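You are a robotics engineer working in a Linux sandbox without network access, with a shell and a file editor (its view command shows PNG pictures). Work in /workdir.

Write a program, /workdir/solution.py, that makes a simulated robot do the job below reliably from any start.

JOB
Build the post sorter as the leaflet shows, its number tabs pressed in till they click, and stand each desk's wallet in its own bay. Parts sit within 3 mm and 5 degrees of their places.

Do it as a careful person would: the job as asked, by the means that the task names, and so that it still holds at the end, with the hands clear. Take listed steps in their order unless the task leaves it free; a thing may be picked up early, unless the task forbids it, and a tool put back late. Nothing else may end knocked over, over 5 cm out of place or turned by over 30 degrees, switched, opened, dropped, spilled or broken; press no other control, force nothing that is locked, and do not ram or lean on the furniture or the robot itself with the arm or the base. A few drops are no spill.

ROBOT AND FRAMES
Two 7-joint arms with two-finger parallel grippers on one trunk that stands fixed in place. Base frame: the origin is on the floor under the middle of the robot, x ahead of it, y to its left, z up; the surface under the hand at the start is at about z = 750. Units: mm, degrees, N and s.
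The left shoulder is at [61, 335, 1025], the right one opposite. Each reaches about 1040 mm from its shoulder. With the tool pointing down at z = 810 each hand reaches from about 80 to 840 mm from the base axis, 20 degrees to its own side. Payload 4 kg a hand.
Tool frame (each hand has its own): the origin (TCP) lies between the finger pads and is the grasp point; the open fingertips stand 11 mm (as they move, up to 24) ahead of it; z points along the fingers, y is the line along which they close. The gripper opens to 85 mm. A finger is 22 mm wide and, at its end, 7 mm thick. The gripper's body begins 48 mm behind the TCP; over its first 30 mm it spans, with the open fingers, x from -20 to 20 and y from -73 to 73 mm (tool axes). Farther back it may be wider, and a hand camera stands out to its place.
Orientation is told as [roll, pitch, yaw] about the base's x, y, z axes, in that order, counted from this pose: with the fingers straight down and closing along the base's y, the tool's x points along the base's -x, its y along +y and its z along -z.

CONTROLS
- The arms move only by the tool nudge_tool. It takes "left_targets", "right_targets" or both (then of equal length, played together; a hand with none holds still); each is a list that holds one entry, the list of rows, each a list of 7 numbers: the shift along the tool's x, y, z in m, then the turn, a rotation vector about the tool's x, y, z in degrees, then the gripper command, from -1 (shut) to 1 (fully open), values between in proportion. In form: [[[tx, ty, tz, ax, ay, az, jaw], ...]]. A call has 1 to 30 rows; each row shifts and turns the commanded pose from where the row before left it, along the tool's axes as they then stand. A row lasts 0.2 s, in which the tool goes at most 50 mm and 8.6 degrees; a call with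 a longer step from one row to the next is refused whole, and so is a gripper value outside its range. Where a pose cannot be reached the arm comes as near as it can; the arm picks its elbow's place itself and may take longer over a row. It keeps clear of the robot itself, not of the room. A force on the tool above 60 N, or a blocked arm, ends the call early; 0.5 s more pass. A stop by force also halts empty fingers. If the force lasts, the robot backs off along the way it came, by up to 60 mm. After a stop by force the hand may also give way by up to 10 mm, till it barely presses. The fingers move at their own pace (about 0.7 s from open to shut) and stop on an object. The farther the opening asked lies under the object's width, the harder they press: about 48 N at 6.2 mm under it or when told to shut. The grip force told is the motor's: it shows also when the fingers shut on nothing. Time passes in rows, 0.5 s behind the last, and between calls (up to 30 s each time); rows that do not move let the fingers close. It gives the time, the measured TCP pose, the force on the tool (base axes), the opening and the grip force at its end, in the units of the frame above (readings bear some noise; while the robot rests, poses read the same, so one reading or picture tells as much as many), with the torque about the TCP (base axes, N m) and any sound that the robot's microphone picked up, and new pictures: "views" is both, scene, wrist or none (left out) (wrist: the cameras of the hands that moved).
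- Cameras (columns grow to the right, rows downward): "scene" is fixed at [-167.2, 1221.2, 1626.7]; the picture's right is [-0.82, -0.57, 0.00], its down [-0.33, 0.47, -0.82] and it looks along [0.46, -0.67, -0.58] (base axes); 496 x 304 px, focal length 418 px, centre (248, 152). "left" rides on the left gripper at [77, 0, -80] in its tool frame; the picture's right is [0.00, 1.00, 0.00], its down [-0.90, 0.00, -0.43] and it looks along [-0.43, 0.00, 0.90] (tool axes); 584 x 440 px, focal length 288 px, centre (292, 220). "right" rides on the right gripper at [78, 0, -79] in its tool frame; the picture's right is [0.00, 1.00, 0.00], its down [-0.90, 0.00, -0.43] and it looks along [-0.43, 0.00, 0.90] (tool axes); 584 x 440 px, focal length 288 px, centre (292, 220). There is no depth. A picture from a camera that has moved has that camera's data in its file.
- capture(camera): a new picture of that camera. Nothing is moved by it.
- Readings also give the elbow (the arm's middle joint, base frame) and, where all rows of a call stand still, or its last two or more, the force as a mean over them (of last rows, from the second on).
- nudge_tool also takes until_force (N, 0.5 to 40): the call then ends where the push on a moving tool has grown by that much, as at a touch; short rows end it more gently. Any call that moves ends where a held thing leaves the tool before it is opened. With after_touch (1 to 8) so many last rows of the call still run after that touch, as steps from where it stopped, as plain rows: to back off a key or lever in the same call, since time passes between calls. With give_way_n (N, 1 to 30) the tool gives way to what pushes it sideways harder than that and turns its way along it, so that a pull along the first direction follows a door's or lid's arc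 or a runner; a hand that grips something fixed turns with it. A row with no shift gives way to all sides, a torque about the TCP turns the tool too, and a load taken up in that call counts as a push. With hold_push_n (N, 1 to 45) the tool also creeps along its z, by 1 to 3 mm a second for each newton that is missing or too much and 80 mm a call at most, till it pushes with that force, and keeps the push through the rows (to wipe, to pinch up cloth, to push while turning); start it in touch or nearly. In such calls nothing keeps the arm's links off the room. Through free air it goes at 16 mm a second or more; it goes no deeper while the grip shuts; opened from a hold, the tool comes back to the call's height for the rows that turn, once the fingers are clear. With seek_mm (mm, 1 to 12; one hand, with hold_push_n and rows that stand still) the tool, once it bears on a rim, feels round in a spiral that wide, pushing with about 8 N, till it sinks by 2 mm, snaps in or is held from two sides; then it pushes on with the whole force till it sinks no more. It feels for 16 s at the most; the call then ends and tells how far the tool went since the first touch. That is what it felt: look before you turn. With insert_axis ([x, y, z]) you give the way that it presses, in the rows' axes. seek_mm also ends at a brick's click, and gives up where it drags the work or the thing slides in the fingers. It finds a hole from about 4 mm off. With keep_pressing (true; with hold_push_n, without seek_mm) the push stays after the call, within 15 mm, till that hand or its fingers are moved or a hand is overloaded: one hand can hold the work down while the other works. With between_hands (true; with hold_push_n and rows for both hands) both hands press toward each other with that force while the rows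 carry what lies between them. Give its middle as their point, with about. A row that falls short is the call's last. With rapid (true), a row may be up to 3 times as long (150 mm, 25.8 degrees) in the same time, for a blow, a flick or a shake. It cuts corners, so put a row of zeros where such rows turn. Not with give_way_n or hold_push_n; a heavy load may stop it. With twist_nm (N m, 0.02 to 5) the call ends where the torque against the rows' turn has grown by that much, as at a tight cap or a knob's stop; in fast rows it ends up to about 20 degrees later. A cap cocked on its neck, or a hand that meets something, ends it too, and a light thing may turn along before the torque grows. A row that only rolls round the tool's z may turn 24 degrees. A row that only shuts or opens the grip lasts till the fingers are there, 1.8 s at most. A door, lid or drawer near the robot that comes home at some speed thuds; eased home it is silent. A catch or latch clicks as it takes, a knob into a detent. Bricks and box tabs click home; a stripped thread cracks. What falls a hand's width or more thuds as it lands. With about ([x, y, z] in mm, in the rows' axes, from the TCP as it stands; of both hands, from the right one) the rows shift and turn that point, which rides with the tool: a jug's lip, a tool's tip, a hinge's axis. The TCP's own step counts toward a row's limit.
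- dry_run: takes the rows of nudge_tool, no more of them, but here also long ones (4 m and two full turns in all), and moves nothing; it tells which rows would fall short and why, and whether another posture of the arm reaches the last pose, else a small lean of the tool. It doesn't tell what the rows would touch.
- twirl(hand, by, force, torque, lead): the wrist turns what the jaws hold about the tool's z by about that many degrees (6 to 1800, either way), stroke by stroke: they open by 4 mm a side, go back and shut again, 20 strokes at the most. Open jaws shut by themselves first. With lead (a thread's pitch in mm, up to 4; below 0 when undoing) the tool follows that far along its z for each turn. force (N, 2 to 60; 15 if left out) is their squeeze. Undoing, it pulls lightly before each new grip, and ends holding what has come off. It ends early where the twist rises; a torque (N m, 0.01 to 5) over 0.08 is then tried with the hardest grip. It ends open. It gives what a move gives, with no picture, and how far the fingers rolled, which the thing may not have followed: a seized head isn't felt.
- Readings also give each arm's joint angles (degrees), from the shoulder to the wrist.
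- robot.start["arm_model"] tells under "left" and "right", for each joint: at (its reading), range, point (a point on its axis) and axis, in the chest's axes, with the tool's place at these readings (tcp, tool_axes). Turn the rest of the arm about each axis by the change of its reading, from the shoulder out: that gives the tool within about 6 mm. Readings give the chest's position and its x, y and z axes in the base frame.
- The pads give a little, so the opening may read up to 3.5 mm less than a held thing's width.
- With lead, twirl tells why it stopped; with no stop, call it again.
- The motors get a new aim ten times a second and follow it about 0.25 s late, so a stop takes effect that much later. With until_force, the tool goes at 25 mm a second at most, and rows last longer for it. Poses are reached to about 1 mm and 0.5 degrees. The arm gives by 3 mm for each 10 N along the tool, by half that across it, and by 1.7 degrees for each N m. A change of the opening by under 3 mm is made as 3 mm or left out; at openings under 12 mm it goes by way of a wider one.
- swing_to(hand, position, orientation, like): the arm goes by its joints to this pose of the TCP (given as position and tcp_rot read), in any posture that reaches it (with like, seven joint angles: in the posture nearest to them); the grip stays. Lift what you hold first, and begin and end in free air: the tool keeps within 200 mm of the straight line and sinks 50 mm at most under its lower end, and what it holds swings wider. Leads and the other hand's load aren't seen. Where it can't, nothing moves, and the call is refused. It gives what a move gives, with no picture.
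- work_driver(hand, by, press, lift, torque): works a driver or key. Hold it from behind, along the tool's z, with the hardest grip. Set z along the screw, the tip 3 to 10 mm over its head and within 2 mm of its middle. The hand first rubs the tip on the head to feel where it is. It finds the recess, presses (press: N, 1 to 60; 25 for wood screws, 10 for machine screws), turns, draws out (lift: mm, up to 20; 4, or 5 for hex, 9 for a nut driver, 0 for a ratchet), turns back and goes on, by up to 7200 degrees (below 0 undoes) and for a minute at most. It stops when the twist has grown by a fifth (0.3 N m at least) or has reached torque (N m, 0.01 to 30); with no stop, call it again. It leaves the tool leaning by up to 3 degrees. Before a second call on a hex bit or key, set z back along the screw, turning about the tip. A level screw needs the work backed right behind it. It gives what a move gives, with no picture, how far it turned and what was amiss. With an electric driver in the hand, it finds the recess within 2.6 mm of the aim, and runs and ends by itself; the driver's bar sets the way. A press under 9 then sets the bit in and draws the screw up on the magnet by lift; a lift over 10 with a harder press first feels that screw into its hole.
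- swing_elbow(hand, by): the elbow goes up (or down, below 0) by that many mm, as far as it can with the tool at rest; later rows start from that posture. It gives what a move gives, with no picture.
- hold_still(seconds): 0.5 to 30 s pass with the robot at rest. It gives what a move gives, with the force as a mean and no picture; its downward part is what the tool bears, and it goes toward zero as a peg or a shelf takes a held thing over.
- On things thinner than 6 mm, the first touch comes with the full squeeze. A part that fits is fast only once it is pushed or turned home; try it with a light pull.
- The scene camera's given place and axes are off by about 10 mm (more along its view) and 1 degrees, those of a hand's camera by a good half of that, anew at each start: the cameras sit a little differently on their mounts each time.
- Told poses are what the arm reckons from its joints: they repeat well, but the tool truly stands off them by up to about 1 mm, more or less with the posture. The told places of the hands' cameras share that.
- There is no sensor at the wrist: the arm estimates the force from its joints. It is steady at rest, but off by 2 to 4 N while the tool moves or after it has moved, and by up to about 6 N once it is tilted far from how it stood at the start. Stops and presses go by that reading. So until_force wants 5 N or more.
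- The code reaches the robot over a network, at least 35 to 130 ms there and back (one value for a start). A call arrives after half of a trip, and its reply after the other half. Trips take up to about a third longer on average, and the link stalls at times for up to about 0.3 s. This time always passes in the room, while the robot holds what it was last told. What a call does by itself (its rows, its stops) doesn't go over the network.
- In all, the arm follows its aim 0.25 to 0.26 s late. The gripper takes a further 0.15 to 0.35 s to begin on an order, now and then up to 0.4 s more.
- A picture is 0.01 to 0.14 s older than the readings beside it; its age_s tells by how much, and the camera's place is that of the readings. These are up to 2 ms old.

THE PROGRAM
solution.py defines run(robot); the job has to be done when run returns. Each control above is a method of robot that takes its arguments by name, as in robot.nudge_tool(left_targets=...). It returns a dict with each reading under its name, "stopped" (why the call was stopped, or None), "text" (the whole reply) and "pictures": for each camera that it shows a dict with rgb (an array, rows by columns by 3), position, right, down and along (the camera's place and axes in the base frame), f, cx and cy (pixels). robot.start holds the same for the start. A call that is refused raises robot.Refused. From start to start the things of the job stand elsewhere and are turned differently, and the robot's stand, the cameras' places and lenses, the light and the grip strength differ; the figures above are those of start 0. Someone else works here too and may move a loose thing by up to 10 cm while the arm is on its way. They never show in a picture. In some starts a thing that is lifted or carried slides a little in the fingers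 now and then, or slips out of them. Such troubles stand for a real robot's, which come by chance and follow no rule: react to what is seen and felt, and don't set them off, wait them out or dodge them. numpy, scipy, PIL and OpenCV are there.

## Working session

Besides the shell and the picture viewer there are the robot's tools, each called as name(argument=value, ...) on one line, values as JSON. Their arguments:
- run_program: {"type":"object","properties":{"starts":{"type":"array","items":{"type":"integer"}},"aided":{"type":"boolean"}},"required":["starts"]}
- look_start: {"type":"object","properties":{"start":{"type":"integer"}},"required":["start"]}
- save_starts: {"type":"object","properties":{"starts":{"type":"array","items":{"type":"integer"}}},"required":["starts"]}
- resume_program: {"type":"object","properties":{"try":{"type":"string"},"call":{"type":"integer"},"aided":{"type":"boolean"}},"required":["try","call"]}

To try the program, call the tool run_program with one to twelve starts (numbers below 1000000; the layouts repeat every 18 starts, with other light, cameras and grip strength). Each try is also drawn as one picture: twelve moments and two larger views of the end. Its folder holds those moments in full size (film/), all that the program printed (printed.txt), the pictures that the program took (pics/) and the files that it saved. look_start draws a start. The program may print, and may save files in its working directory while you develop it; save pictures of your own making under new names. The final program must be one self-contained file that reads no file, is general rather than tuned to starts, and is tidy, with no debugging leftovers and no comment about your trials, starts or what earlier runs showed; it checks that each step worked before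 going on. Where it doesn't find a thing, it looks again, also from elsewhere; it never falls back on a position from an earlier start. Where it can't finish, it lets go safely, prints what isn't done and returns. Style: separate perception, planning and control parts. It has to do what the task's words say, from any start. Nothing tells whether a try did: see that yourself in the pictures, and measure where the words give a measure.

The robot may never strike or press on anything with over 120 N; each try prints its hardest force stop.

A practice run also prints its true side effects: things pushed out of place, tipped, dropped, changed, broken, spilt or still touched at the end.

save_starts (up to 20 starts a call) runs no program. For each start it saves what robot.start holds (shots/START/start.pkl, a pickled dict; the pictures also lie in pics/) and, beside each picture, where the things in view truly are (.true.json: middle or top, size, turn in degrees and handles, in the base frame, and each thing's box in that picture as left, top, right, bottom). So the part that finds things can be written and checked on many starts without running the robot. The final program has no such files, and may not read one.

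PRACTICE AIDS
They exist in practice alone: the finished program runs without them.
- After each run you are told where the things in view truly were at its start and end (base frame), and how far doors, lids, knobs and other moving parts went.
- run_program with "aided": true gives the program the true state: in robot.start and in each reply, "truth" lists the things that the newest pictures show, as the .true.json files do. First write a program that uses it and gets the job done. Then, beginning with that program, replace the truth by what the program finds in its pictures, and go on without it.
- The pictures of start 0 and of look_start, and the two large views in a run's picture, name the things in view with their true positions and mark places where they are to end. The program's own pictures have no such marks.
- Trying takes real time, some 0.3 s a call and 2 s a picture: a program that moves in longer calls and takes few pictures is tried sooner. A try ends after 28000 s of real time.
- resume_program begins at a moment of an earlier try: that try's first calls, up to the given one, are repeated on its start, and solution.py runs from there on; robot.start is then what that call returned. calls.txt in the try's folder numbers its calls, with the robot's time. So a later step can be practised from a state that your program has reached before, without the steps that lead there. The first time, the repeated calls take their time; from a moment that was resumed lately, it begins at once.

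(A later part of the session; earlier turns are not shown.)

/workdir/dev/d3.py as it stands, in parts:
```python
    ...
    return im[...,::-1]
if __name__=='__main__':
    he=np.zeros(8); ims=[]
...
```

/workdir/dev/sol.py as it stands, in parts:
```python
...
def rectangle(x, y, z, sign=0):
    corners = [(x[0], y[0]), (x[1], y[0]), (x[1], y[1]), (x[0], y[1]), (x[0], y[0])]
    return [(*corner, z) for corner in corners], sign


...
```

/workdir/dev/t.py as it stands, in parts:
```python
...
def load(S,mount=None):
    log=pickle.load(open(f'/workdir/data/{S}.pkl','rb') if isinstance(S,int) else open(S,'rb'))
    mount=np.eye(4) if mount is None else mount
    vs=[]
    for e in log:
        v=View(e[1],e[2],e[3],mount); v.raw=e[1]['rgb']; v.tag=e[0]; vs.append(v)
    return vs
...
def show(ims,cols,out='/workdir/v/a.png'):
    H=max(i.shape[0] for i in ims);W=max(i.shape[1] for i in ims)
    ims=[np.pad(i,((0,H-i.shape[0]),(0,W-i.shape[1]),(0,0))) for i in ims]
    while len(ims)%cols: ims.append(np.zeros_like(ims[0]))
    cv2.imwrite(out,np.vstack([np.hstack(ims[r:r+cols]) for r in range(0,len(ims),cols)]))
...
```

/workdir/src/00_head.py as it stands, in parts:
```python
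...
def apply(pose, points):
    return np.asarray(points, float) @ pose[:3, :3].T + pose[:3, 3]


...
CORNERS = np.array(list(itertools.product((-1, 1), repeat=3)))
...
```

```bash
cd /workdir && cat src/30_kinematics.py src/32_planning.py src/40_control.py
```

```text
# ======================================================================================
# Planning: the arm's joints and the tool's paths
# ======================================================================================

def line(start, goal, laps=0, mm=40.0, degrees=8.0):
    """Poses along the straight way, the yaw going round by so many extra laps."""
    yaws = [yaw_of(pose @ DOWN) for pose in (start, goal)]
    leans = [step_of(turn(z=-yaw) @ pose @ DOWN)[3:] for yaw, pose in zip(yaws, (start, goal))]
    swing = wrap(yaws[1] - yaws[0]) + 360 * laps
    turning = abs(swing) + np.linalg.norm(leans[1] - leans[0])
    count = int(np.ceil(max(distance(start, goal) / mm, turning / degrees, 1e-6)))
    shares = np.arange(1, count + 1) / count
    if count > 3:  # start and end gently
        speeds = np.r_[0.35, 0.7, np.ones(count - 2), 0.7, 0.35]
        shares = np.cumsum(speeds) / speeds.sum()
    return [place(*(start[:3, 3] + s * (goal[:3, 3] - start[:3, 3])), yaws[0] + s * swing)
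            @ turn(*(leans[0] + s * (leans[1] - leans[0]))) @ DOWN for s in shares]


class Kinematics:
    """Foretells how the joints will move along a path of the tool."""

    def __init__(self, start, side):
        model = start["arm_model"][side]
        chest = shift(*start["chest position"])
        self.rest = np.array(model["at"], float)
        self.limits = np.array(model["range"], float)
        self.points = apply(chest, model["point"])
        self.axes = np.array(model["axis"], float)
        self.tool = chest @ shift(*model["tcp"])
        self.tool[:3, :3] = Rotation.from_matrix(np.array(model["tool_axes"]).T).as_matrix()

    def forward(self, joints):
        """The tool's pose and its Jacobian (m and rad per rad)."""
        pose, points, axes = np.eye(4), [], []
        for point, axis, angle in zip(self.points, self.axes, joints - self.rest):
            points.append(apply(pose, point))
            axes.append(pose[:3, :3] @ axis)
            hinge = turn(*(axis * angle))
            hinge[:3, 3] = point - hinge[:3, :3] @ point
            pose = pose @ hinge
        pose = pose @ self.tool
        levers = (pose[:3, 3] - np.array(points)) / 1000
        return pose, np.c_[np.cross(axes, levers), axes].T

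    def follow(self, joints, path):
        """The joints at the path's end, and the least room (degrees) to a limit on the way."""
        joints, room = np.array(joints, float), np.inf
        for goal in path:
            for _ in range(8):
                pose, jacobian = self.forward(joints)
                spin = cv2.Rodrigues(goal[:3, :3] @ pose[:3, :3].T)[0].ravel()
                miss = np.r_[(goal[:3, 3] - pose[:3, 3]) / 1000, spin]
                if np.abs(miss).max() < 0.002:
                    break
                damped = jacobian @ jacobian.T + 1e-4 * np.eye(6)
                joints += np.degrees(jacobian.T @ np.linalg.solve(damped, miss))
            else:
                return joints, -np.inf
            spare = np.minimum(joints - self.limits[:, 0], self.limits[:, 1] - joints)
            spare[3] = min(spare[3], joints[3] - 15)  # a stretched arm moves badly
            room = min(room, spare.min())
        return joints, room

    def best_laps(self, joints, start, goal):
        """The way round to goal that leaves the joints the most room: laps, end joints, room."""
        best = None
        for laps in (0, -1, 1):
            path = line(start, goal, laps)
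            if laps and len(path) > 56:
                continue
            end, room = self.follow(joints, path[1::2] + path[-1:])
            worth = min(room, 15) - 2 * abs(laps)
            if best is None or worth > best[0]:
                best = worth, laps, end, room
            if worth >= 13:
                break
        return best[1:]
# ======================================================================================
# Planning: clearance, routes and grips
# ======================================================================================

FURNITURE = [Box.spanning((0, 1300), (-1000, 1400), (TABLE - 100, TABLE)),
             Box.spanning((-300, 40), (-500, 500), (TABLE, 1500)),  # the robot's mast and shoulders
             Box.spanning((-30, 130), (265, 405), (TABLE, 1100)),
             Box.spanning((-30, 130), (-405, -265), (TABLE, 1100))]
CROSSING_HEIGHTS = (830, 870, 930, 990, 1050)


def hand(width):
    """The hand's boxes, the bulky ones with some room to spare."""
    return fingers(width) + [box.grown(4) for box in PALM]


class Obstacles:
    def __init__(self, boxes):
        self.poses = np.array([box.pose for box in boxes + FURNITURE])
        self.halves = np.array([box.half for box in boxes + FURNITURE])

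    def clearance(self, boxes, path):
        """The least gap, up to 30 mm, that the boxes leave when carried along the path."""
        poses = (np.array(path)[:, None] @ np.array([box.pose for box in boxes])).reshape(-1, 4, 4)
        halves = np.tile([box.half for box in boxes], (len(path), 1))
        middles = np.einsum("nmi,mij->nmj", poses[:, None, :3, 3] - self.poses[:, :3, 3], self.poses[:, :3, :3])
        apart = np.linalg.norm(np.maximum(np.abs(middles) - self.halves, 0), axis=2)
        i, j = np.nonzero(apart < np.linalg.norm(halves, axis=1)[:, None] + 30)
        if not len(i):
            return 30.0
        # Separating axes, in each obstacle's frame: both boxes' own and their cross products.
        own = np.einsum("nij,nik->njk", poses[i, :3, :3], self.poses[j, :3, :3])
        fixed = np.broadcast_to(np.eye(3), own.shape)
        axes = np.concatenate([fixed, own, np.cross(fixed[:, :, None], own[:, None]).reshape(-1, 9, 3)], 1)
        lengths = np.linalg.norm(axes, axis=2)
        gaps = (np.abs(np.einsum("nak,nk->na", axes, middles[i, j]))
                - np.einsum("nak,nk->na", np.abs(axes), self.halves[j])
                - np.einsum("naj,nj->na", np.abs(np.einsum("nak,njk->naj", axes, own)), halves[i]))
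        gaps = np.where(lengths > 0.05, gaps / np.maximum(lengths, 0.05), -np.inf)
        return min(float(gaps.max(1).min()), 30.0)


def shaft(pose, height=140):
    """Poses straight above one, as the hand passes them on its way down."""
    return [shift(z=z) @ pose for z in range(0, height, 10)]


@dataclass
class Route:
    legs: list  # paths: up, across, down
    joints: np.ndarray  # at the end
    room: float  # the joints' least room to their limits


def plan_route(kinematics, joints, start, goal, solid, obstacles, lowest=0):
    """The lowest way up, across and down on which solid passes over the obstacles."""
    for height in (h for h in CROSSING_HEIGHTS if h >= lowest):
        first, second = (at_height(pose, max(height, pose[2, 3])) for pose in (start, goal))
        if height < CROSSING_HEIGHTS[-1] and obstacles.clearance(solid, [first, second]) < 14:
            continue
        up, down = (line(a, b) if distance(a, b) > 0.5 else [] for a, b in ((start, first), (second, goal)))
        raised, room_up = kinematics.follow(joints, up[1::2] + up[-1:])
        laps, over, room = kinematics.best_laps(raised, first, second)
        if obstacles.clearance(solid, line(first, second, laps, mm=14, degrees=6)) >= 14:
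            end, room_down = kinematics.follow(over, down[1::2] + down[-1:])
            return Route([up, line(first, second, laps), down], end, min(room_up, room, room_down))
    return Route([], joints, -np.inf)


@dataclass
class Carry:
    """A way to take a thing and to set it down."""
    grip: np.ndarray  # the tool in the thing's frame
    width: float  # of the thing between the fingers
    opening: float  # of the fingers as they come and leave
    goal: np.ndarray  # the thing, set down
    cost: float = 0.0


def best_carry(arm, thing, carries, obstacles):
    """The cheapest of the carries, counting tight gaps and strained joints as costs; or None."""
    def gap_at(pose, carry):
        return min(obstacles.clearance(hand(carry.opening), shaft(pose)),
                   obstacles.clearance(hand(carry.width), [pose]))

    best, best_cost, picks = None, np.inf, {}
    for carry in sorted(carries, key=lambda carry: carry.cost):
        if carry.cost >= best_cost:
            break
        taking, leaving = thing.pose @ carry.grip, carry.goal @ carry.grip
        key = carry.grip.tobytes(), carry.opening
        if key not in picks:
            gap = gap_at(taking, carry)
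            picks[key] = gap, gap > 0 and plan_route(arm.kinematics, arm.joints, arm.aim, taking,
                                                     hand(carry.opening), obstacles)
        gap, there = picks[key]
        if not there or there.room < 2 or carry.cost + strain(gap, there.room) >= best_cost:
            continue
        gap = min(gap, gap_at(leaving, carry))
        if gap <= 0 or carry.cost + strain(gap, there.room) >= best_cost:
            continue
        solid = hand(carry.width) + moved(thing.shape.boxes, inverse(carry.grip))
        on = plan_route(arm.kinematics, there.joints, taking, leaving, solid, obstacles)
        cost = carry.cost + strain(gap, min(there.room, on.room))
        if on.room >= 2 and cost < best_cost:
            best, best_cost = carry, cost
    return best


def strain(gap, room):
    return 8 * max(2.5 - gap, 0) + max(18 - room, 0)


def grip_pose(tip, closing, tilt, width):
    """The tool with its fingertips' middle at tip, closing along a level direction, tilted about it."""
    yaw = np.degrees(np.arctan2(closing[1], closing[0])) - 90
    return place(*tip, yaw) @ DOWN @ turn(y=tilt) @ shift(z=-fingertip(width))


def plate_carries(plate, goal):
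    width = 2 * plate.shape.boxes[0].half[0]
    return [Carry(grip_pose((0, 0, -34), (way, 0), 0, width), width, width + 16, goal, cost)
            for way, cost in ((1, 0), (-1, 8))]  # the camera sees more of the plate from over its high end


def rail_carries(goal):
    return [Carry(grip_pose((x, 0, -18), (0, way), 0, 12), 12, 28, goal @ turn(z=flip), abs(x) / 10)
            for x in (-21, 21, -63, 63) for way in (-1, 1) for flip in (0, 180)]


def wallet_carries(goal):
    carries = []
    for way, flip, tilt, y in itertools.product((-1, 1), (0, 180), (0, -15, 15, -28, 28, -40, 40), (0, -35, 35)):
        depth = 23 - 9 * abs(np.sin(np.radians(tilt)))
        cost = abs(tilt) / 4 + abs(y) / 6 + flip / 60
        carries.append(Carry(grip_pose((0, y, -depth), (way, 0), tilt, 14), 14, 26, goal @ turn(z=flip), cost))
    return carries


def is_upright(tab_pose):
    return tab_pose[2, 2] > 0.95


def tab_grips(pose, floor):
    """Grips on a resting tab: the tool in the tab's frame, the width held, a cost."""
    for axis, width, centre in ((0, 34, 0), (1, 14, 0), (2, 31, -5)):
        if abs(pose[2, axis]) > 0.3:
            continue
        for way, tilt in itertools.product((-1, 1), (0, -12, 12, -24, 24, -35, 35, -45, 45, -55, 55)):
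            lean = abs(np.sin(np.radians(tilt)))
            middle = apply(pose, (0, 0, centre))
            heading = grip_pose(middle, way * pose[:3, axis], tilt, width)[:2, 2]
            for raised in (0, 4):
                z = max(floor + 3 + 11 * lean, middle[2] - 6) + raised
                tool = grip_pose((*(middle[:2] + 9 * heading), z), way * pose[:3, axis], tilt, width)
                yield inverse(pose) @ tool, width, 2 * raised + (4 if axis == 2 else 0)


def tab_carries(tab, floor, stand, rest):
    """Ways to set a tab on the stand's top so that it rests as named."""
    turned, height, _ = RESTS[rest]
    carries = []
    for grip, width, cost in tab_grips(tab.pose, floor):
        for x, yaw in itertools.product((-33, 33), range(0, 360, 30)):
            goal = stand.pose @ place(x, 0, STAND_TOP + height, yaw) @ turned
            tool = goal @ grip
            if tool[2, 2] < -0.55 and abs(tool[2, 1]) < 0.1:
                turning = angle_between(tab.pose, goal) / 60
                carries += [Carry(grip, width, width + spare, goal, cost + turning + (12 - spare))
                            for spare in (12, 7)]
    return carries


def socket_carries(goal):
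    """Ways to take an upright tab by its faces and to put it in its socket."""
    return [Carry(grip_pose((0, 0, -depth), (0, way), 0, 14), 14, 14 + spare, goal @ turn(z=flip),
                  (6 - depth) + (12 - spare))
            for way in (-1, 1) for flip in (0, 180) for depth in (6, 1, -3) for spare in (12, 8)]


def camera_over(x, y, z, yaw, lean):
    """The tool's pose that puts its camera at a point."""
    return place(x, y, z, yaw) @ DOWN @ turn(y=lean) @ shift(-77, 0, 80)


def plan_view(arm, target, ranges, blockers, obstacles, solid, turned=0):
    """A route to a pose from which the camera looks down on target, from the first range that will do.

    turned says how far round from the present yaw the hand had best be.
    """
    present = yaw_of(arm.aim @ DOWN)
    outward = np.degrees(np.arctan2(target[1] - 335, target[0] - 61))
    rim = np.array(target) + 20 * CORNERS * (1, 1, 0)
    for reach, back in itertools.product(ranges, (0, 0.2, 0.45)):
        eye = target + reach * np.array([-back * np.cos(np.radians(outward)), -back * np.sin(np.radians(outward)), 1])
        if back < 0.4 and any(box.hides(eye, rim).any() for box in blockers):
            continue
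        options = [(present + turned + step, 12) for step in (0, 45, -45, 90, -90, 135, -135, 180)] if not back else []
        for yaw, lean in options + [(outward + 180, 25 + 30 * back), (outward, -10 - 20 * back)]:
            pose = camera_over(*eye, yaw, lean)
            if obstacles.clearance(solid, shaft(pose)) > 12:
                route = plan_route(arm.kinematics, arm.joints, arm.aim, pose, solid, obstacles)
                if route.room > 8:
                    return route
    raise Trouble(f"there is no way to look at {np.round(target)}")
# ======================================================================================
# Control
# ======================================================================================

class Arm:
    """One arm: keeps track of the commanded pose and turns poses into rows."""

    def __init__(self, robot, side):
        self.robot, self.side = robot, side
        self.kinematics = Kinematics(robot.start, side)
        self.reading = robot.start
        self.aim = self.pose
        self.jaw = 1.0
        self.mount = np.eye(4)  # from the camera's told pose to its true one

    def _read(self, name):
        return np.array(self.reading[f"{self.side}_{name}"], float)

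    @property
    def pose(self):
        pose = shift(*self._read("position"))
        pose[:3, :3] = Rotation.from_euler("xyz", self._read("tcp_rot"), degrees=True).as_matrix()
        return pose @ DOWN

    @property
    def joints(self):
        return self._read("joint angles")

    @property
    def force(self):
        return self._read("wrist_force")

    @property
    def width(self):
        return float(self._read("width"))

    def _rows(self, path):
        rows, last = [], self.aim
        for pose in path:
            step = step_of(inverse(last) @ pose)
            rows.append([*map(float, step[:3] / 1000), *map(float, step[3:]), self.jaw])
            last = pose
        return rows

    def play(self, path, **options):
        """Goes through the poses; returns why the move was stopped, or None."""
        for first in range(0, len(path), 30):
            part = path[first:first + 30]
            before = self.aim
            targets = {f"{self.side}_targets": [self._rows(part)]}
            self.reading = self.robot.nudge_tool(**targets, **options)
            self.aim = part[-1]
            if self.reading["stopped"] or "hold_push_n" in options:
                self.aim = self._aim_after_stop(before, part[-1])
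                return self.reading["stopped"]
        return None

    def _aim_after_stop(self, start, goal):
        """A stopped move leaves the aim on its line, as far along as the tool got."""
        way = goal[:3, 3] - start[:3, 3]
        along = (self.pose[:3, 3] - start[:3, 3]) @ way / max(way @ way, 1e-6)
        aim = shift(*(along * way)) @ start
        near = distance(aim, self.pose) < 3 and angle_between(aim, self.pose) < 1.5
        return aim if near else self.pose

    def move(self, goal, mm=40.0):
        """A straight move through free air."""
        self.follow([line(self.aim, goal, mm=mm)])

    def follow(self, legs):
        """Moves through free air along the paths, with a halt after each."""
        for path in filter(None, legs):
            stopped = self.play(path)
            if stopped or distance(self.pose, self.aim) > 6 or angle_between(self.pose, self.aim) > 3:
                self.aim = self.pose
                raise Trouble(f"the {self.side} arm did not get there: {stopped or 'out of reach'}")

    def feel(self, goal, force, mm=4.0):
        """A slow straight move that ends at a touch; tells whether there was one."""
        return self.play(line(self.aim, goal, mm=mm), until_force=force) is not None

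    def grip(self, width):
        self.jaw = float(np.clip(2 * width / 85 - 1, -1, 1))
        self.play([self.aim])

    def look(self):
        """A picture from the hand's camera, with the arm at rest."""
        self.play([self.aim])
        picture = self.robot.capture(camera=self.side)["pictures"][self.side]
        return View(picture, self.pose, self.width, self.mount)
```

```bash
cd /workdir && cat dev/t.py dev/t12.py dev/t13.py dev/t14.py; cat dev/x_survey.py; cat shots/0/*.true.json | head -50; ls shots/0 shots/0/*
```

```text
import sys,pickle,json,time,glob
sys.path.insert(0,'/workdir/dev')
from sol import *
import sol
def truth(S):
    d={}
    for f in glob.glob(f'/workdir/shots/{S}/pics/*.true.json'):
        j=json.load(open(f)); j=j if isinstance(j,list) else j.get('things',j)
        for t in j: d[(t['name'],tuple(t.get('centre',t.get('middle'))))]=t
    return list(d.values())
def load(S,mount=None):
    log=pickle.load(open(f'/workdir/data/{S}.pkl','rb') if isinstance(S,int) else open(S,'rb'))
    mount=np.eye(4) if mount is None else mount
    vs=[]
    for e in log:
        v=View(e[1],e[2],e[3],mount); v.raw=e[1]['rgb']; v.tag=e[0]; vs.append(v)
    return vs
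def draw(v,items,sc=2,crop=None,block=()):
    im=cv2.resize(v.raw,None,fx=sc,fy=sc,interpolation=cv2.INTER_CUBIC)[...,::-1].copy()
    for shape,pose in items:
        P=apply(pose,shape.points); seen=v.shows(P,[*[b.grown(-.3) for b in moved(shape.boxes,pose)],*block])
        for u in v.project(P[seen]): cv2.circle(im,tuple((((u+.5)*sc-.5)*16).astype(int)),12,(255,0,255),-1,cv2.LINE_AA,4)
    if crop is not None:
        c=(np.array(crop)*sc).astype(int); im=np.pad(im,((400*sc,400*sc),(400*sc,400*sc),(0,0)))[c[1]+400*sc:c[3]+400*sc,c[0]+400*sc:c[2]+400*sc]
    return im
def show(ims,cols,out='/workdir/v/a.png'):
    H=max(i.shape[0] for i in ims);W=max(i.shape[1] for i in ims)
    ims=[np.pad(i,((0,H-i.shape[0]),(0,W-i.shape[1]),(0,0))) for i in ims]
    while len(ims)%cols: ims.append(np.zeros_like(ims[0]))
    cv2.imwrite(out,np.vstack([np.hstack(ims[r:r+cols]) for r in range(0,len(ims),cols)]))
def xy(p): return np.round([*p[:3,3],yaw_of(p)],2)
np.set_printoptions(suppress=True,linewidth=200,precision=2)
def cal(S):
    m,b=pickle.load(open('/workdir/data/cal.pkl','rb'))[S]; return load(S,m.copy()),b
def geofit(views,make,par,pose,names,free=(0,1,5),block=(),reaches=(5,3,2,2)):
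    """make(par)->(Shape) with same sample count for small changes"""
    par=dict(par)
    for r in reaches:
        sh=make(par); obs=[]
        for v in views:
            P=apply(pose,sh.points); seen=v.shows(P,[*[b.grown(-.3) for b in moved(sh.boxes,pose)],*block]); idx=np.flatnonzero(seen)
            if len(idx)==0: continue
            px,ac,f=find_edges(v,P[idx],sh.tangents[idx]@pose[:3,:3].T,sh.signs[idx],r); obs.append((v,idx[f],px[f],ac[f]))
        J=[]
        for n in names:
            for eps in (1e-3,-1e-3):
                q=make({**par,n:par[n]+eps}).points
                if q.shape==sh.points.shape: break
            J.append((q-sh.points)/eps)
        J=np.array(J).reshape(len(names),*sh.points.shape)
        def ps(x):
            st=np.zeros(6); st[list(free)]=x[len(names):]; return shift(*pose[:3,3])@nudge(st)@shift(*-pose[:3,3])@pose
        def res(x):
            P=apply(ps(x),sh.points+np.tensordot(x[:len(names)],J,1))
            return np.concatenate([((v.project(P[i])-px)*ac).sum(1) for v,i,px,ac in obs]+[0.02*x])
        x=least_squares(res,np.zeros(len(names)+len(free)),loss='cauchy',f_scale=max(.4,r/4)).x
        pose=ps(x)
        for n,d in zip(names,x): par[n]+=d
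    return par,pose
from t import *
# offline planning test on perceived worlds
W=pickle.load(open('/workdir/data/w.pkl','rb'))
class A: pass
def world(S):
    vs,b=cal(S); T=truth(S); w=W[S]; wo=World()
    wo.grey=vs[1].colour_at(apply(b,[[x,y,DECK] for x in (-105,-63,-21,21,63,105) for y in (-30,0,30)]))
    base=wo.add('base',BASE,b)
    pl=[t for t in T if t['size'][1]==193]; c=np.mean([t['centre'] for t in pl],0); pr=wo.add('plate rack',PLATE_RACK,place(c[0],c[1],750,pl[0]['yaw']))
    for k,s in enumerate(PLATE_SEATS): wo.add(f'plate {k}',END_WALL if k in(1,4) else DIVIDER,pr.pose@s,pr)
    wr=wo.add('wallet rack',WALLET_RACK,w['wr'])
    for n in DESKS:
        t=[t for t in T if t['name'].startswith(n+' post')][0]; wo.add(n+' wallet',WALLET,place(*t['centre'][:2],868,t['yaw']),wr)
    t=[t for t in T if 'rail' in t['name']][0]; wo.add('rail',RAIL,place(*t['centre'][:2],776,t['yaw']))
    bl=wo.boxes(base)
    wo.add('stand',STAND,w['stand']); wo.add('desk',DESK,w['desk'] if S!=13 else place(249,-321,750,-5.6))
    for n in DESKS:
        best=None
        for v in vs[1:6]+vs[13:]:
            paint=paint_map(v,n,wo.grey)
            for px in coloured_patches(v,paint,bl)[:3]:
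                P=v.on_level(px,TABLE+15); pose,ov=resting_tab([Patch(v,paint,P,bl)],TABLE+(3 if (S,n)==(12,'blue') else 0))
                if abs(pose[2,1])<.9 and (S,n)!=(12,'blue'): ov-=.2
                if best is None or ov>best[0]: best=ov,pose
            if best and best[0]>.86: break
        if best[0]<.75: print('weak',S,n,best[0])
        wo.add(n+' tab',TAB,best[1])
    return wo
pickle.dump({S:world(S) for S in range(18)},open('/workdir/data/worlds.pkl','wb'))
from t import *
WS=pickle.load(open('/workdir/data/worlds.pkl','rb'))
class A: pass
def tilt(p): return round(float(np.degrees(np.arccos(-p[2,2]))*np.sign(p[2,0]+1e-9)))
for S in map(int,sys.argv[1:] or range(18)):
    wo=WS[S]; st=pickle.load(open(f'/workdir/shots/{S}/start.pkl','rb')); arm=A(); arm.kinematics=Kinematics(st,'left'); arm.joints=np.array(st['left_joint angles']); arm.aim=shift(*st['left_position'])@DOWN
    base=wo['base']; t0=time.time(); s=f'{S}'
    def do(th,cs,label=''):
        ob=Obstacles(wo.boxes(th)); c=best_carry(arm,th,cs,ob)
        if c is None: return None,f' {label}FAIL'
        a,b=th.pose@c.grip,c.goal@c.grip
        r=plan_route(arm.kinematics,arm.joints,arm.aim,a,hand(c.opening),ob); r2=plan_route(arm.kinematics,r.joints,a,b,hand(c.width)+moved(th.shape.boxes,inverse(c.grip)),ob)
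        g=min(ob.clearance(hand(c.opening),shaft(p)) for p in(a,b)); arm.joints,arm.aim=r2.joints,b; th.pose=c.goal
        return c,f' {label}{min(r.room,r2.room):.0f}/{g:.0f}'+(f'/t{tilt(a)}' if tilt(a) else '')
    s+=' P'
    for k,sl in zip((1,4,0,2,3,5,6),(0,6,1,2,3,4,5)): s+=do(wo[f'plate {k}'],plate_carries(wo[f'plate {k}'],base.pose@SLOTS[sl]))[1]
    s+=' R'+do(wo['rail'],rail_carries(base.pose@RAIL_PLACE))[1]+'\n   T'
    for n in DESKS:
        tab=wo[n+' tab']; floor=TABLE; s+=' '+n[:3]
        if not is_upright(tab.pose):
            c,m=do(tab,tab_carries(tab,floor,wo['stand'],'upright'),'u')
            if c is None:
                c,m=do(tab,tab_carries(tab,floor,wo['stand'],'lying'),'l'); s+=m
                if c: c,m=do(tab,tab_carries(tab,TABLE+13,wo['stand'],'upright'),'u')
            s+=m
        tab.pose=tab.pose if is_upright(tab.pose) else wo['stand'].pose@shift(33,0,33.5)
        s+=do(tab,socket_carries(base.pose@SOCKETS[n]),'s')[1]; tab.pose=base.pose@SOCKETS[n]
    s+='\n   W'
    for n in DESKS: s+=do(wo[n+' wallet'],wallet_carries(base.pose@BAYS[n]))[1]
    print(s,f'{time.time()-t0:.0f}s',flush=True)
from t import *
st=pickle.load(open(f'/workdir/shots/0/start.pkl','rb')); K=Kinematics(st,'left')
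print(K.limits.T); print(K.rest); print(K.points.round()); print(K.axes)
j0=np.array(st['left_joint angles']); a=shift(*st['left_position'])@DOWN
# reach map: vertical tool z=800, best over laps for yaw 180
for y in (300,100,0,-100,-200):
    row=[]
    for x in (230,300,400,500,600,650,700,750):
        g=place(x,y,790,180)@DOWN; r=plan_route(K,j0,a,g,hand(40),Obstacles([]),990); row.append(f'{r.room:5.0f} {str(r.joints.round().astype(int)):32}' if x in(230,500,650) else f'{r.room:5.0f}')
    print(y,*row)
import pickle
class View:
    log=[]; tag=''
    def __init__(s,picture,pose,width,mount):
        View.log.append((View.tag,picture,pose,width)); pickle.dump(View.log,open('log.pkl','wb'))
def cam_over(x,y,z,yaw,lean=12):
    return place(x,y,z,yaw)@DOWN@turn(y=lean)@shift(-77,0,80)
def run(robot):
    L,R=Arm(robot,'left'),Arm(robot,'right')
    tr=robot.start['truth']
    def T(name): 
        l=[t for t in tr if name in t['name']]; c=np.mean([t['centre'] for t in l],0); return place(c[0],c[1],750,l[0]['yaw'])
    def see(tag,g,h=960):
        View.tag=tag
        if L.kinematics.best_line(L.joints,L.aim,g)[2]<0: print('skip',tag); return
        try: L.travel(g,h); L.look()
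        except Trouble as e: print(tag,e)
    R.travel(place(280,-480,1130,90)@DOWN,1100)
    for x,y in [(480,680),(520,330),(500,-30)]: see('survey',cam_over(x,y,1250,180,15),1050)
    W=T('wallet'); see('wallets',cam_over(*W[:2,3],1120,yaw_of(W)-90,25))
    for x,y in [(380,-130),(400,150)]: see('tabs',cam_over(x,y,1120,180,15),1000)
    B=T('base'); x,y=B[:2,3]
    for yaw,z,lean in [(-45,990,0),(-135,990,0),(-225,990,0),(-315,990,0),(-270,880,0),(-180,900,22),(-90,880,0)]:
        see('calib',place(x,y,z,yaw)@DOWN@shift(0,0,z-768)@turn(y=lean)@shift(0,0,768-z),860)
    P=T('divider'); P[:3,3]=np.mean([t['centre'] for t in tr if t['size'][1]==193],0)*[1,1,0]+[0,0,750]
    see('rack',cam_over(*P[:2,3],1130,yaw_of(P)-90,12),1000)
    L.grip(22)
    see('plate',P@place(66,0,200,-90)@DOWN,950); see('plate',P@place(-33,0,200,90)@DOWN,950)
    L.grip(40)
    Q=T('rail'); yaw=wrap(yaw_of(Q)+90,180)
    see('rail',cam_over(*Q[:2,3],1000,yaw+180,12),940)
    see('rail',cam_over(Q[0,3]-70,Q[1,3],1000,yaw,0),940)
    see('rail',cam_over(Q[0,3],Q[1,3],1100,yaw-90,12),940)
shots/0/start.pkl

shots/0:
pics
start.pkl

shots/0/pics:
000_left.json
000_left.png
000_left.true.json
000_right.json
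000_right.png
000_right.true.json
000_scene.json
000_scene.png
000_scene.true.jsoncat: 'shots/0/*.true.json': No such file or directory
```

View /workdir/start0/pics/000_scene.png

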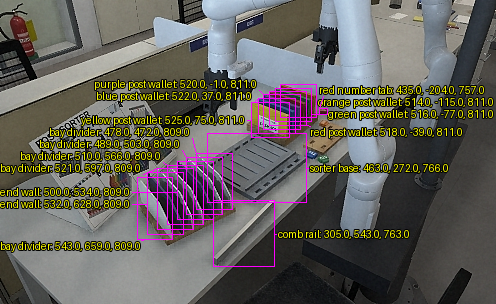

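```bash
cd /workdir/dev && cat > plan2d.py <<'E'
from t import *
def plan_img(wo,extra=(),sc=0.5,title=''):
    im=np.full((int(700*sc),int(1300*sc),3),255,np.uint8)
    def px(P): return np.c_[(900-P[:,1])*sc,(850-P[:,0])*sc].astype(np.int32)
    col={'red':(0,0,255),'orange':(0,140,255),'yellow':(0,210,210),'green':(0,160,0),'blue':(255,0,0),'purple':(200,0,160)}
    for th in wo.things.values():
        c=col.get(th.name.split()[0],(90,90,90))
        for b in th.boxes:
            h=cv2.convexHull(px(apply(b.pose,b.half*CORNERS)))
            if 'tab' in th.name: cv2.fillConvexPoly(im,h,c)
            else: cv2.polylines(im,[h],True,c,1)
    for b in extra: cv2.polylines(im,[cv2.convexHull(px(apply(b.pose,b.half*CORNERS)))],True,(0,0,0),1)
    cv2.putText(im,title,(5,20),0,.7,(0,0,0),2); cv2.rectangle(im,(0,0),im.shape[1::-1],(0,0,0))
    return im
if __name__=='__main__':
    WS=pickle.load(open('/workdir/data/worlds.pkl','rb'))
    show([plan_img(WS[S],title=str(S)) for S in range(18)],3)
E
python3 plan2d.py
```

```text
(no output)
```

View /workdir/v/a.png

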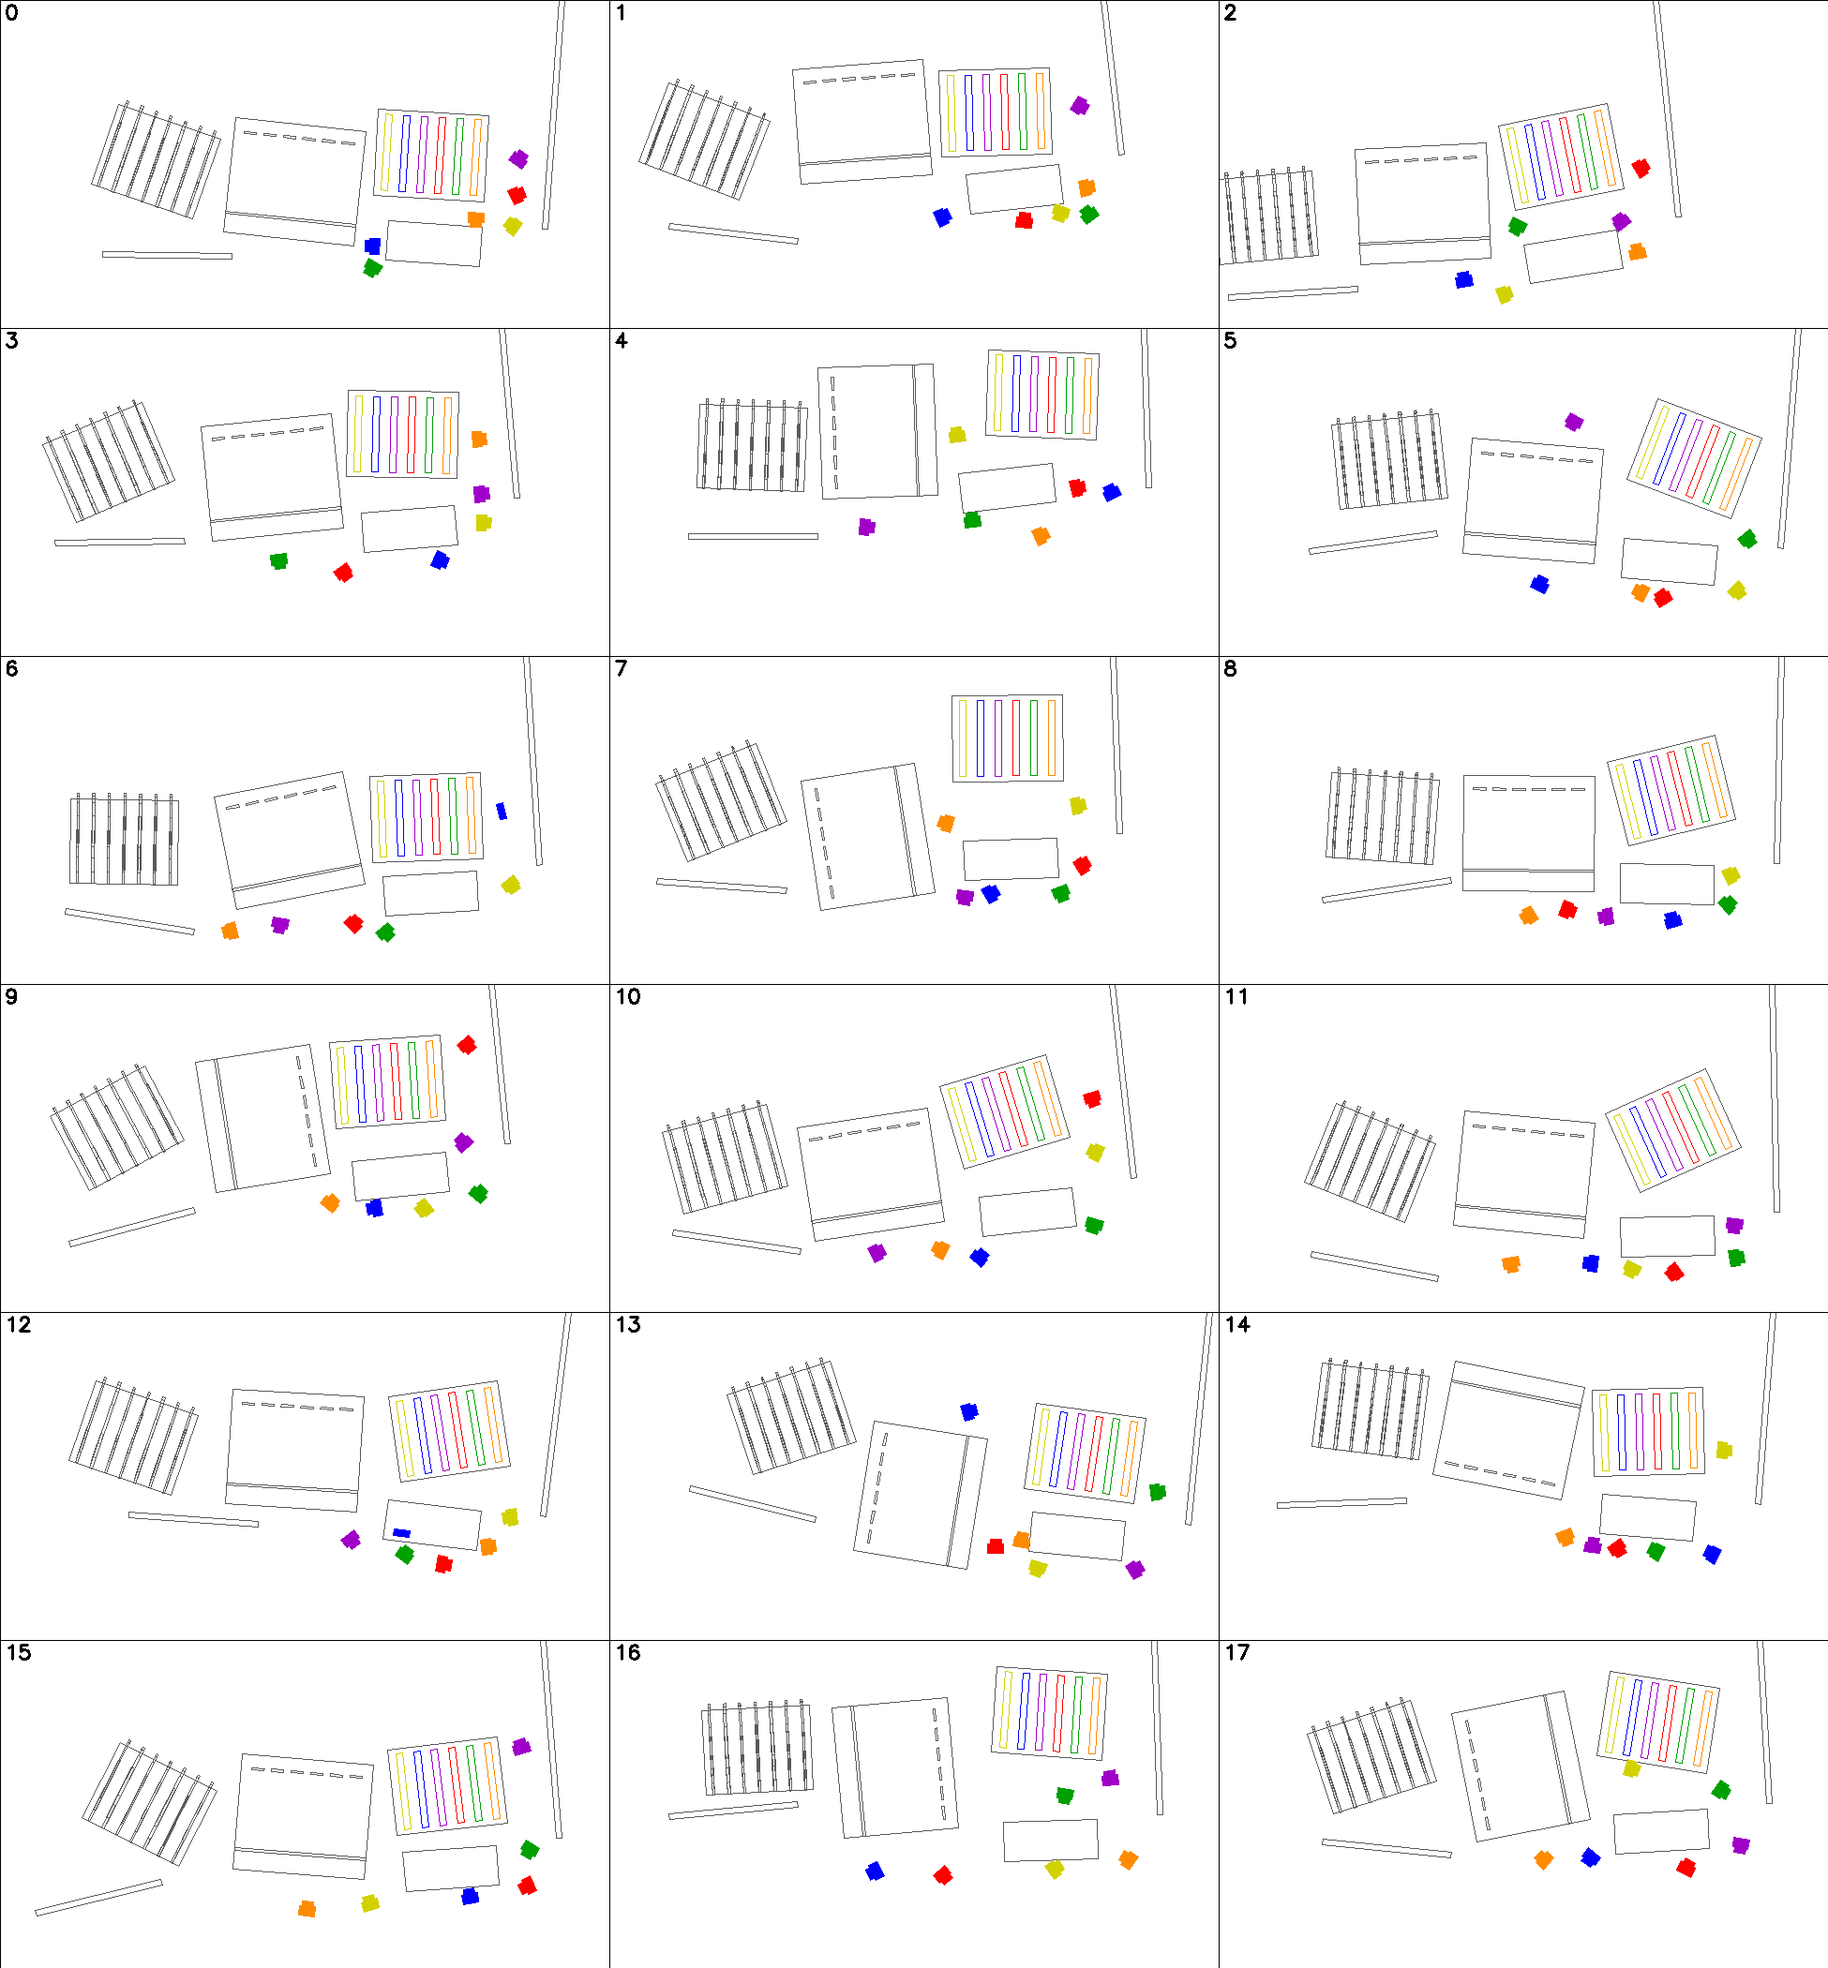

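```bash
cd /workdir/dev && python3 t14.py; cat ../runs/012_start9/calls.txt | head -20; ls ../runs/012_start9; cat ../shots/0/pics/000_scene.true.json | head -c 1500
```

```text
[[-175. -126. -175.    2. -175. -117. -175.]
 [ 175.  126.  175.  145.  175.  117.  175.]]
[  11.62   17.96   30.5    90.95   -9.4    73.69 -159.69]
[[  60.  330.  896.]
 [  61.  335. 1025.]
 [ 126.  328. 1225.]
 [ 191.  310. 1424.]
 [ 381.  373. 1364.]
 [ 476.  408. 1335.]
 [ 476.  408. 1167.]]
[[ 0.    0.   -1.  ]
 [ 0.2   0.98  0.  ]
 [ 0.3  -0.06  0.95]
 [-0.3   0.94  0.16]
 [ 0.9   0.33 -0.28]
 [-0.35  0.94 -0.  ]
 [-0.   -0.   -1.  ]]
300   -10 [ 11  22   2 155 -17   2   8]        2    19    22 [  0  38  -5 107   6  35  -9]       22    22 [-2 53 -9 72  9 55 -9]              22  -inf
100    10 [ 49  27  -6 135   9  18 -62]       18    21    21 [ 21  44 -10  95  10  42 -36]       21    21 [ 17  59 -11  60  10  62 -27]       -5  -inf
0    20 [ 55  33 -11 120  13  28 -75]       20    20    20 [ 30  49 -12  83  12  50 -46]       20    -0 [ 26  65 -10  45  10  71 -34]     -inf  -inf
-100    19 [ 59  41 -14 102  15  39 -82]       19    19    20 [ 38  56 -13  66  13  59 -52]     -inf  -inf [ 33  52 -11  49   9  80 -40]     -inf  -inf
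-200    19 [ 63  50 -17  81  17  51 -85]       19    19  -inf [ 46  68 -13  39  13  74 -55]     -inf  -inf [  84  123  190   63  125  189 -183]  -inf  -inf
1 1.2 s nudge_tool
2 4.6 s nudge_tool
3 5.3 s nudge_tool
4 11.3 s nudge_tool
5 12.0 s nudge_tool
6 12.1 s capture
7 14.8 s nudge_tool
8 15.6 s nudge_tool
9 15.6 s capture
10 18.7 s nudge_tool
11 19.5 s nudge_tool
12 19.5 s capture
13 21.8 s nudge_tool
14 22.5 s nudge_tool
15 22.6 s capture
16 25.4 s nudge_tool
17 26.1 s nudge_tool
18 26.1 s capture
19 28.7 s nudge_tool
20 29.4 s nudge_tool
calls.txt
film
film.png
log.pkl
pics
printed.txt
solution.py
{"time_s": 0.0, "things": [{"name": "sorter base", "centre": [463.0, 272.0, 766.0], "size": [280.0, 246.0, 32.0], "yaw": -96.0, "tilt": 0, "foot_top_z": [750.0, 782.0], "box": [207, 133, 306, 202]}, {"name": "bay divider", "centre": [543.0, 659.0, 809.0], "size": [4.0, 193.0, 109.0], "yaw": -109.0, "tilt": 0, "foot_top_z": [754.0, 863.0], "box": [137, 177, 172, 239]}, {"name": "end wall", "centre": [532.0, 628.0, 809.0], "size": [6.0, 193.0, 109.0], "yaw": -109.0, "tilt": 0, "foot_top_z": [754.0, 863.0], "box": [147, 172, 183, 234]}, {"name": "bay divider", "centre": [521.0, 597.0, 809.0], "size": [4.0, 193.0, 109.0], "yaw": -109.0, "tilt": 0, "foot_top_z": [754.0, 863.0], "box": [157, 168, 193, 229]}, {"name": "bay divider", "centre": [510.0, 566.0, 809.0], "size": [4.0, 193.0, 109.0], "yaw": -109.0, "tilt": 0, "foot_top_z": [754.0, 863.0], "box": [167, 165, 203, 224]}, {"name": "end wall", "centre": [500.0, 534.0, 809.0], "size": [6.0, 193.0, 109.0], "yaw": -109.0, "tilt": 0, "foot_top_z": [754.0, 863.0], "box": [177, 161, 213, 219]}, {"name": "bay divider", "centre": [489.0, 503.0, 809.0], "size": [4.0, 193.0, 109.0], "yaw": -109.0, "tilt": 0, "foot_top_z": [754.0, 863.0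], "box": [186, 157, 222, 214]}, {"name": "bay divider", "centre": [478.0, 472.0, 809.0], "size": [4.0, 193.0, 109.0], "yaw": -109.0, "tilt": 0, "foot_top_z": [754.0, 863.0], "box": [196, 153, 232, 209]}, {"name": "comb rail", "centre": [305.0, 543.0, 763.0], "size": [276.0, 12.0, 26.0], "yaw": -91.0, "tilt
```

```bash
cd /workdir && ls runs/012_start9/pics | head; cat runs/012_start9/pics/$(ls runs/012_start9/pics | grep json | sed -n 5p) | head -c 700; du -sh runs data; df -h . | tail -1; cat dev/t10.py dev/kit0.py | head -120
```

```text
000_left.json
000_left.png
000_right.json
000_right.png
000_scene.json
000_scene.png
008_left.json
008_left.png
011_left.json
011_left.png
{"position": [518.1, 328.9, 1249.3], "right": [0.0017, -1.0, 0.0044], "down": [-0.9836, -0.0009, 0.1804], "along": [-0.1804, -0.0046, -0.9836], "f": 287.9, "cx": 292.0, "cy": 220.0, "age_s": 0.048}592M	runs
252M	data
/dev/vda        252G  2.3G   79G   3% /
from t import *
PR=Shape.joined([(PLATE_RACK,np.eye(4))]+[(DIVIDER,s) for s in PLATE_SEATS]); WR=Shape.joined([(WALLET_RACK,np.eye(4))]+[(WALLET,s) for s in WALLET_SEATS])
def err(p,c,yaw,per=360): return f'({p[0,3]-c[0]:.1f} {p[1,3]-c[1]:.1f} {wrap(yaw_of(p)-yaw,per):.1f})'
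out={};W={}
for S in range(18):
    vs=load(S); T=truth(S); t0=time.time(); sv=[vs[k] for k in(0,1,2,3,4,5)]
    p,sp=discover(sv[1:2],BASE,TABLE,180,free=(0,1,2,5)); b=Thing('b',BASE,p)
    good=calibrate([w for w in vs[:13] if w.shows(apply(p,BASE.points)).mean()>0.4],b); out[S]=(vs[0].mount,b.pose)
    t=[t for t in T if 'base' in t['name']][0]; s=f'{S} base {sp:.2f} {len(good)} {err(b.pose,t["centre"],t["yaw"])} z{b.pose[2,3]-750:.1f}'
    pr,sp=discover(sv[:2],PR,TABLE,180); pl=[t for t in T if t['size'][1]==193]; s+=f' plates {sp:.2f} {err(pr,np.mean([t["centre"] for t in pl],0),pl[0]["yaw"])}'
    wr,sp=discover(sv[2:4],WR,TABLE,90); pl=[t for t in T if 'wallet' in t['name']]; s+=f' wallets {sp:.2f} {err(wr,np.mean([t["centre"] for t in pl],0),pl[0]["yaw"],180)}'
    bl=b.boxes+moved(PR.boxes,pr)+moved(WR.boxes,wr)
    ra,sp=discover(sv[:2],RAIL,TABLE+26,90,bl,lambda p:min(x.gap_to(apply(p,[[-130,0,-15],[0,0,-15],[130,0,-15]])).min() for x in bl)>3); t=[t for t in T if 'rail' in t['name']][0]; s+=f' rail {sp:.2f} {err(ra,t["centre"],t["yaw"],180)}'
    st,sp=discover([sv[2],sv[4]],STAND,TABLE,90,bl); s+=f' stand {sp:.2f}'
    de,sp=discover([sv[2],sv[4]],DESK,TABLE,20,bl); s+=f' desk {sp:.2f} {xy(de).round()[[0,1,3]]}'
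    W[S]=dict(base=b.pose,pr=pr,wr=wr,rail=ra,stand=st,desk=de)
    print(s,round(time.time()-t0))
pickle.dump(out,open('/workdir/data/cal.pkl','wb')); pickle.dump(W,open('/workdir/data/w.pkl','wb'))
import numpy as np, time
from scipy.spatial.transform import Rotation as Rot
R0=np.diag([-1.,1,-1])
def rpy2R(a): return Rot.from_euler('xyz',a,degrees=True).as_matrix()@R0
def R2rpy(R): return Rot.from_matrix(R@R0).as_euler('xyz',degrees=True)
def Rz(a): return Rot.from_euler('z',a,degrees=True).as_matrix()
class Bot:
    def __init__(s,robot):
        s.r=robot; s.last=dict(robot.start); s.jaw={'left':1.,'right':1.}
    def upd(s,o):
        s.last.update({k:v for k,v in o.items() if k!='pictures'}); return o
    def pose(s,h): return np.array(s.last[h+'_position'],float), rpy2R(s.last[h+'_tcp_rot'])
    def rows(s,h,p,R,step=40,astep=8,jaw=None):
        p0,Ra=s.pose(h)
        if jaw is not None: s.jaw[h]=jaw
        rv=Rot.from_matrix(Ra.T@R).as_rotvec()
        n=int(max(1,np.ceil(np.linalg.norm(p-p0)/step),np.ceil(np.degrees(np.linalg.norm(rv))/astep)))
        out=[];Rc=Ra
        for i in range(n):
            out.append([*(Rc.T@(p-p0)/n/1000),*np.degrees(rv/n),s.jaw[h]])
            Rc=Rc@Rot.from_rotvec(rv/n).as_matrix()
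        return [[float(x) for x in r] for r in out]
    def go(s,h,p,R=None,step=40,jaw=None,**kw):
        p=np.array(p,float)
        if R is None: R=s.pose(h)[1]
        rows=s.rows(h,p,R,step,jaw=jaw)
        for i in range(0,len(rows),30):
            o=s.upd(s.r.nudge_tool(**{h+'_targets':[rows[i:i+30]]},**kw))
            if o['stopped']: break
        q,Q=s.pose(h)
        print(h,'go',p.round(1),'->',q,'err',(q-p).round(1),np.degrees(Rot.from_matrix(Q@R.T).as_rotvec()).round(2),o[h+'_wrist_force'],o[h+'_joint angles'],o['stopped'])
        return o
def camR(along,right):
    along=np.array(along,float);along/=np.linalg.norm(along)
    right=np.array(right,float);right-=along*(right@along);right/=np.linalg.norm(right)
    down=np.cross(along,right)
    C=np.array([[0,1,0],[-0.9035,0,-0.4287],[-0.4287,0,0.9035]]).T
    C=Rot.from_matrix(C).as_matrix()
    return np.stack([right,down,along],1)@C.T
def campose(c,along,right):
    R=camR(along,right); return np.array(c,float)-R@np.array([77,0,-80.]),R
def Ry(a): return Rot.from_euler('y',a,degrees=True).as_matrix()
def Rx(a): return Rot.from_euler('x',a,degrees=True).as_matrix()
def J(w): return float(np.clip(2*w/85-1,-1,1))
class Bot2(Bot):
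    def __init__(s,robot):
        Bot.__init__(s,robot); s.yaw={'left':0,'right':0}; s.log=[]
    def shot(s,h):
        o=s.r.capture(camera=h); s.log.append((dict(s.last,pictures=None),o['pictures'][h],h))
        import pickle; pickle.dump(s.log,open('log.pkl','wb'))
    def turn(s,h,p,yaw,R=R0,**kw):
        y0=s.yaw[h]; n=max(1,int(np.ceil(abs(yaw-y0)/100))); p0=s.pose(h)[0]
        for i in range(1,n+1):
            t=i/n; o=s.go(h,p0+(np.array(p)-p0)*t,Rz(y0+(yaw-y0)*t)@R,**kw)
        s.yaw[h]=yaw; return o
    def grip(s,h,w):
        s.jaw[h]=J(w); o=s.upd(s.r.nudge_tool(**{h+'_targets':[[[0,0,0,0,0,0,s.jaw[h]]]]}))
        print('grip',w,o[h+'_width'],o[h+'_finger_force'],o[h+'_wrist_force']); return o
class Bot3(Bot2):
    """tracks the commanded pose"""
    def __init__(s,robot):
        Bot2.__init__(s,robot); s.cmd={h:Bot.pose(s,h) for h in('left','right')}; s.quiet=True
    def rows(s,h,p,R,step=40,astep=8,jaw=None):
        p0,Ra=s.cmd[h]
        if jaw is not None: s.jaw[h]=jaw
        rv=Rot.from_matrix(Ra.T@R).as_rotvec()
        n=int(max(1,np.ceil(np.linalg.norm(p-p0)/step),np.ceil(np.degrees(np.linalg.norm(rv))/astep)))
        out=[];Rc=Ra
        for i in range(n):
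            out.append([*(Rc.T@(p-p0)/n/1000),*np.degrees(rv/n),s.jaw[h]])
            Rc=Rc@Rot.from_rotvec(rv/n).as_matrix()
        return [[float(x) for x in r] for r in out]
    def go(s,h,p,R=None,step=40,jaw=None,**kw):
        p=np.array(p,float)
        if R is None: R=s.cmd[h][1]
        rows=s.rows(h,p,R,step,jaw=jaw)
        for i in range(0,len(rows),30):
            o=s.upd(s.r.nudge_tool(**{h+'_targets':[rows[i:i+30]]},**kw))
            if o['stopped']: break
        s.cmd[h]=s.pose(h) if o['stopped'] or 'hold_push_n' in kw else (p,R)
        return o
    def show(s,h,tag,p,R):
        q,Q=s.pose(h); o=s.last
        print(tag,'d',(R.T@(q-p)).round(1),np.degrees(Rot.from_matrix(R.T@Q).as_rotvec()).round(1),'F',(R.T@o[h+'_wrist_force']).round(1),'M',(R.T@o[h+'_moment']).round(2),o['stopped'])
```

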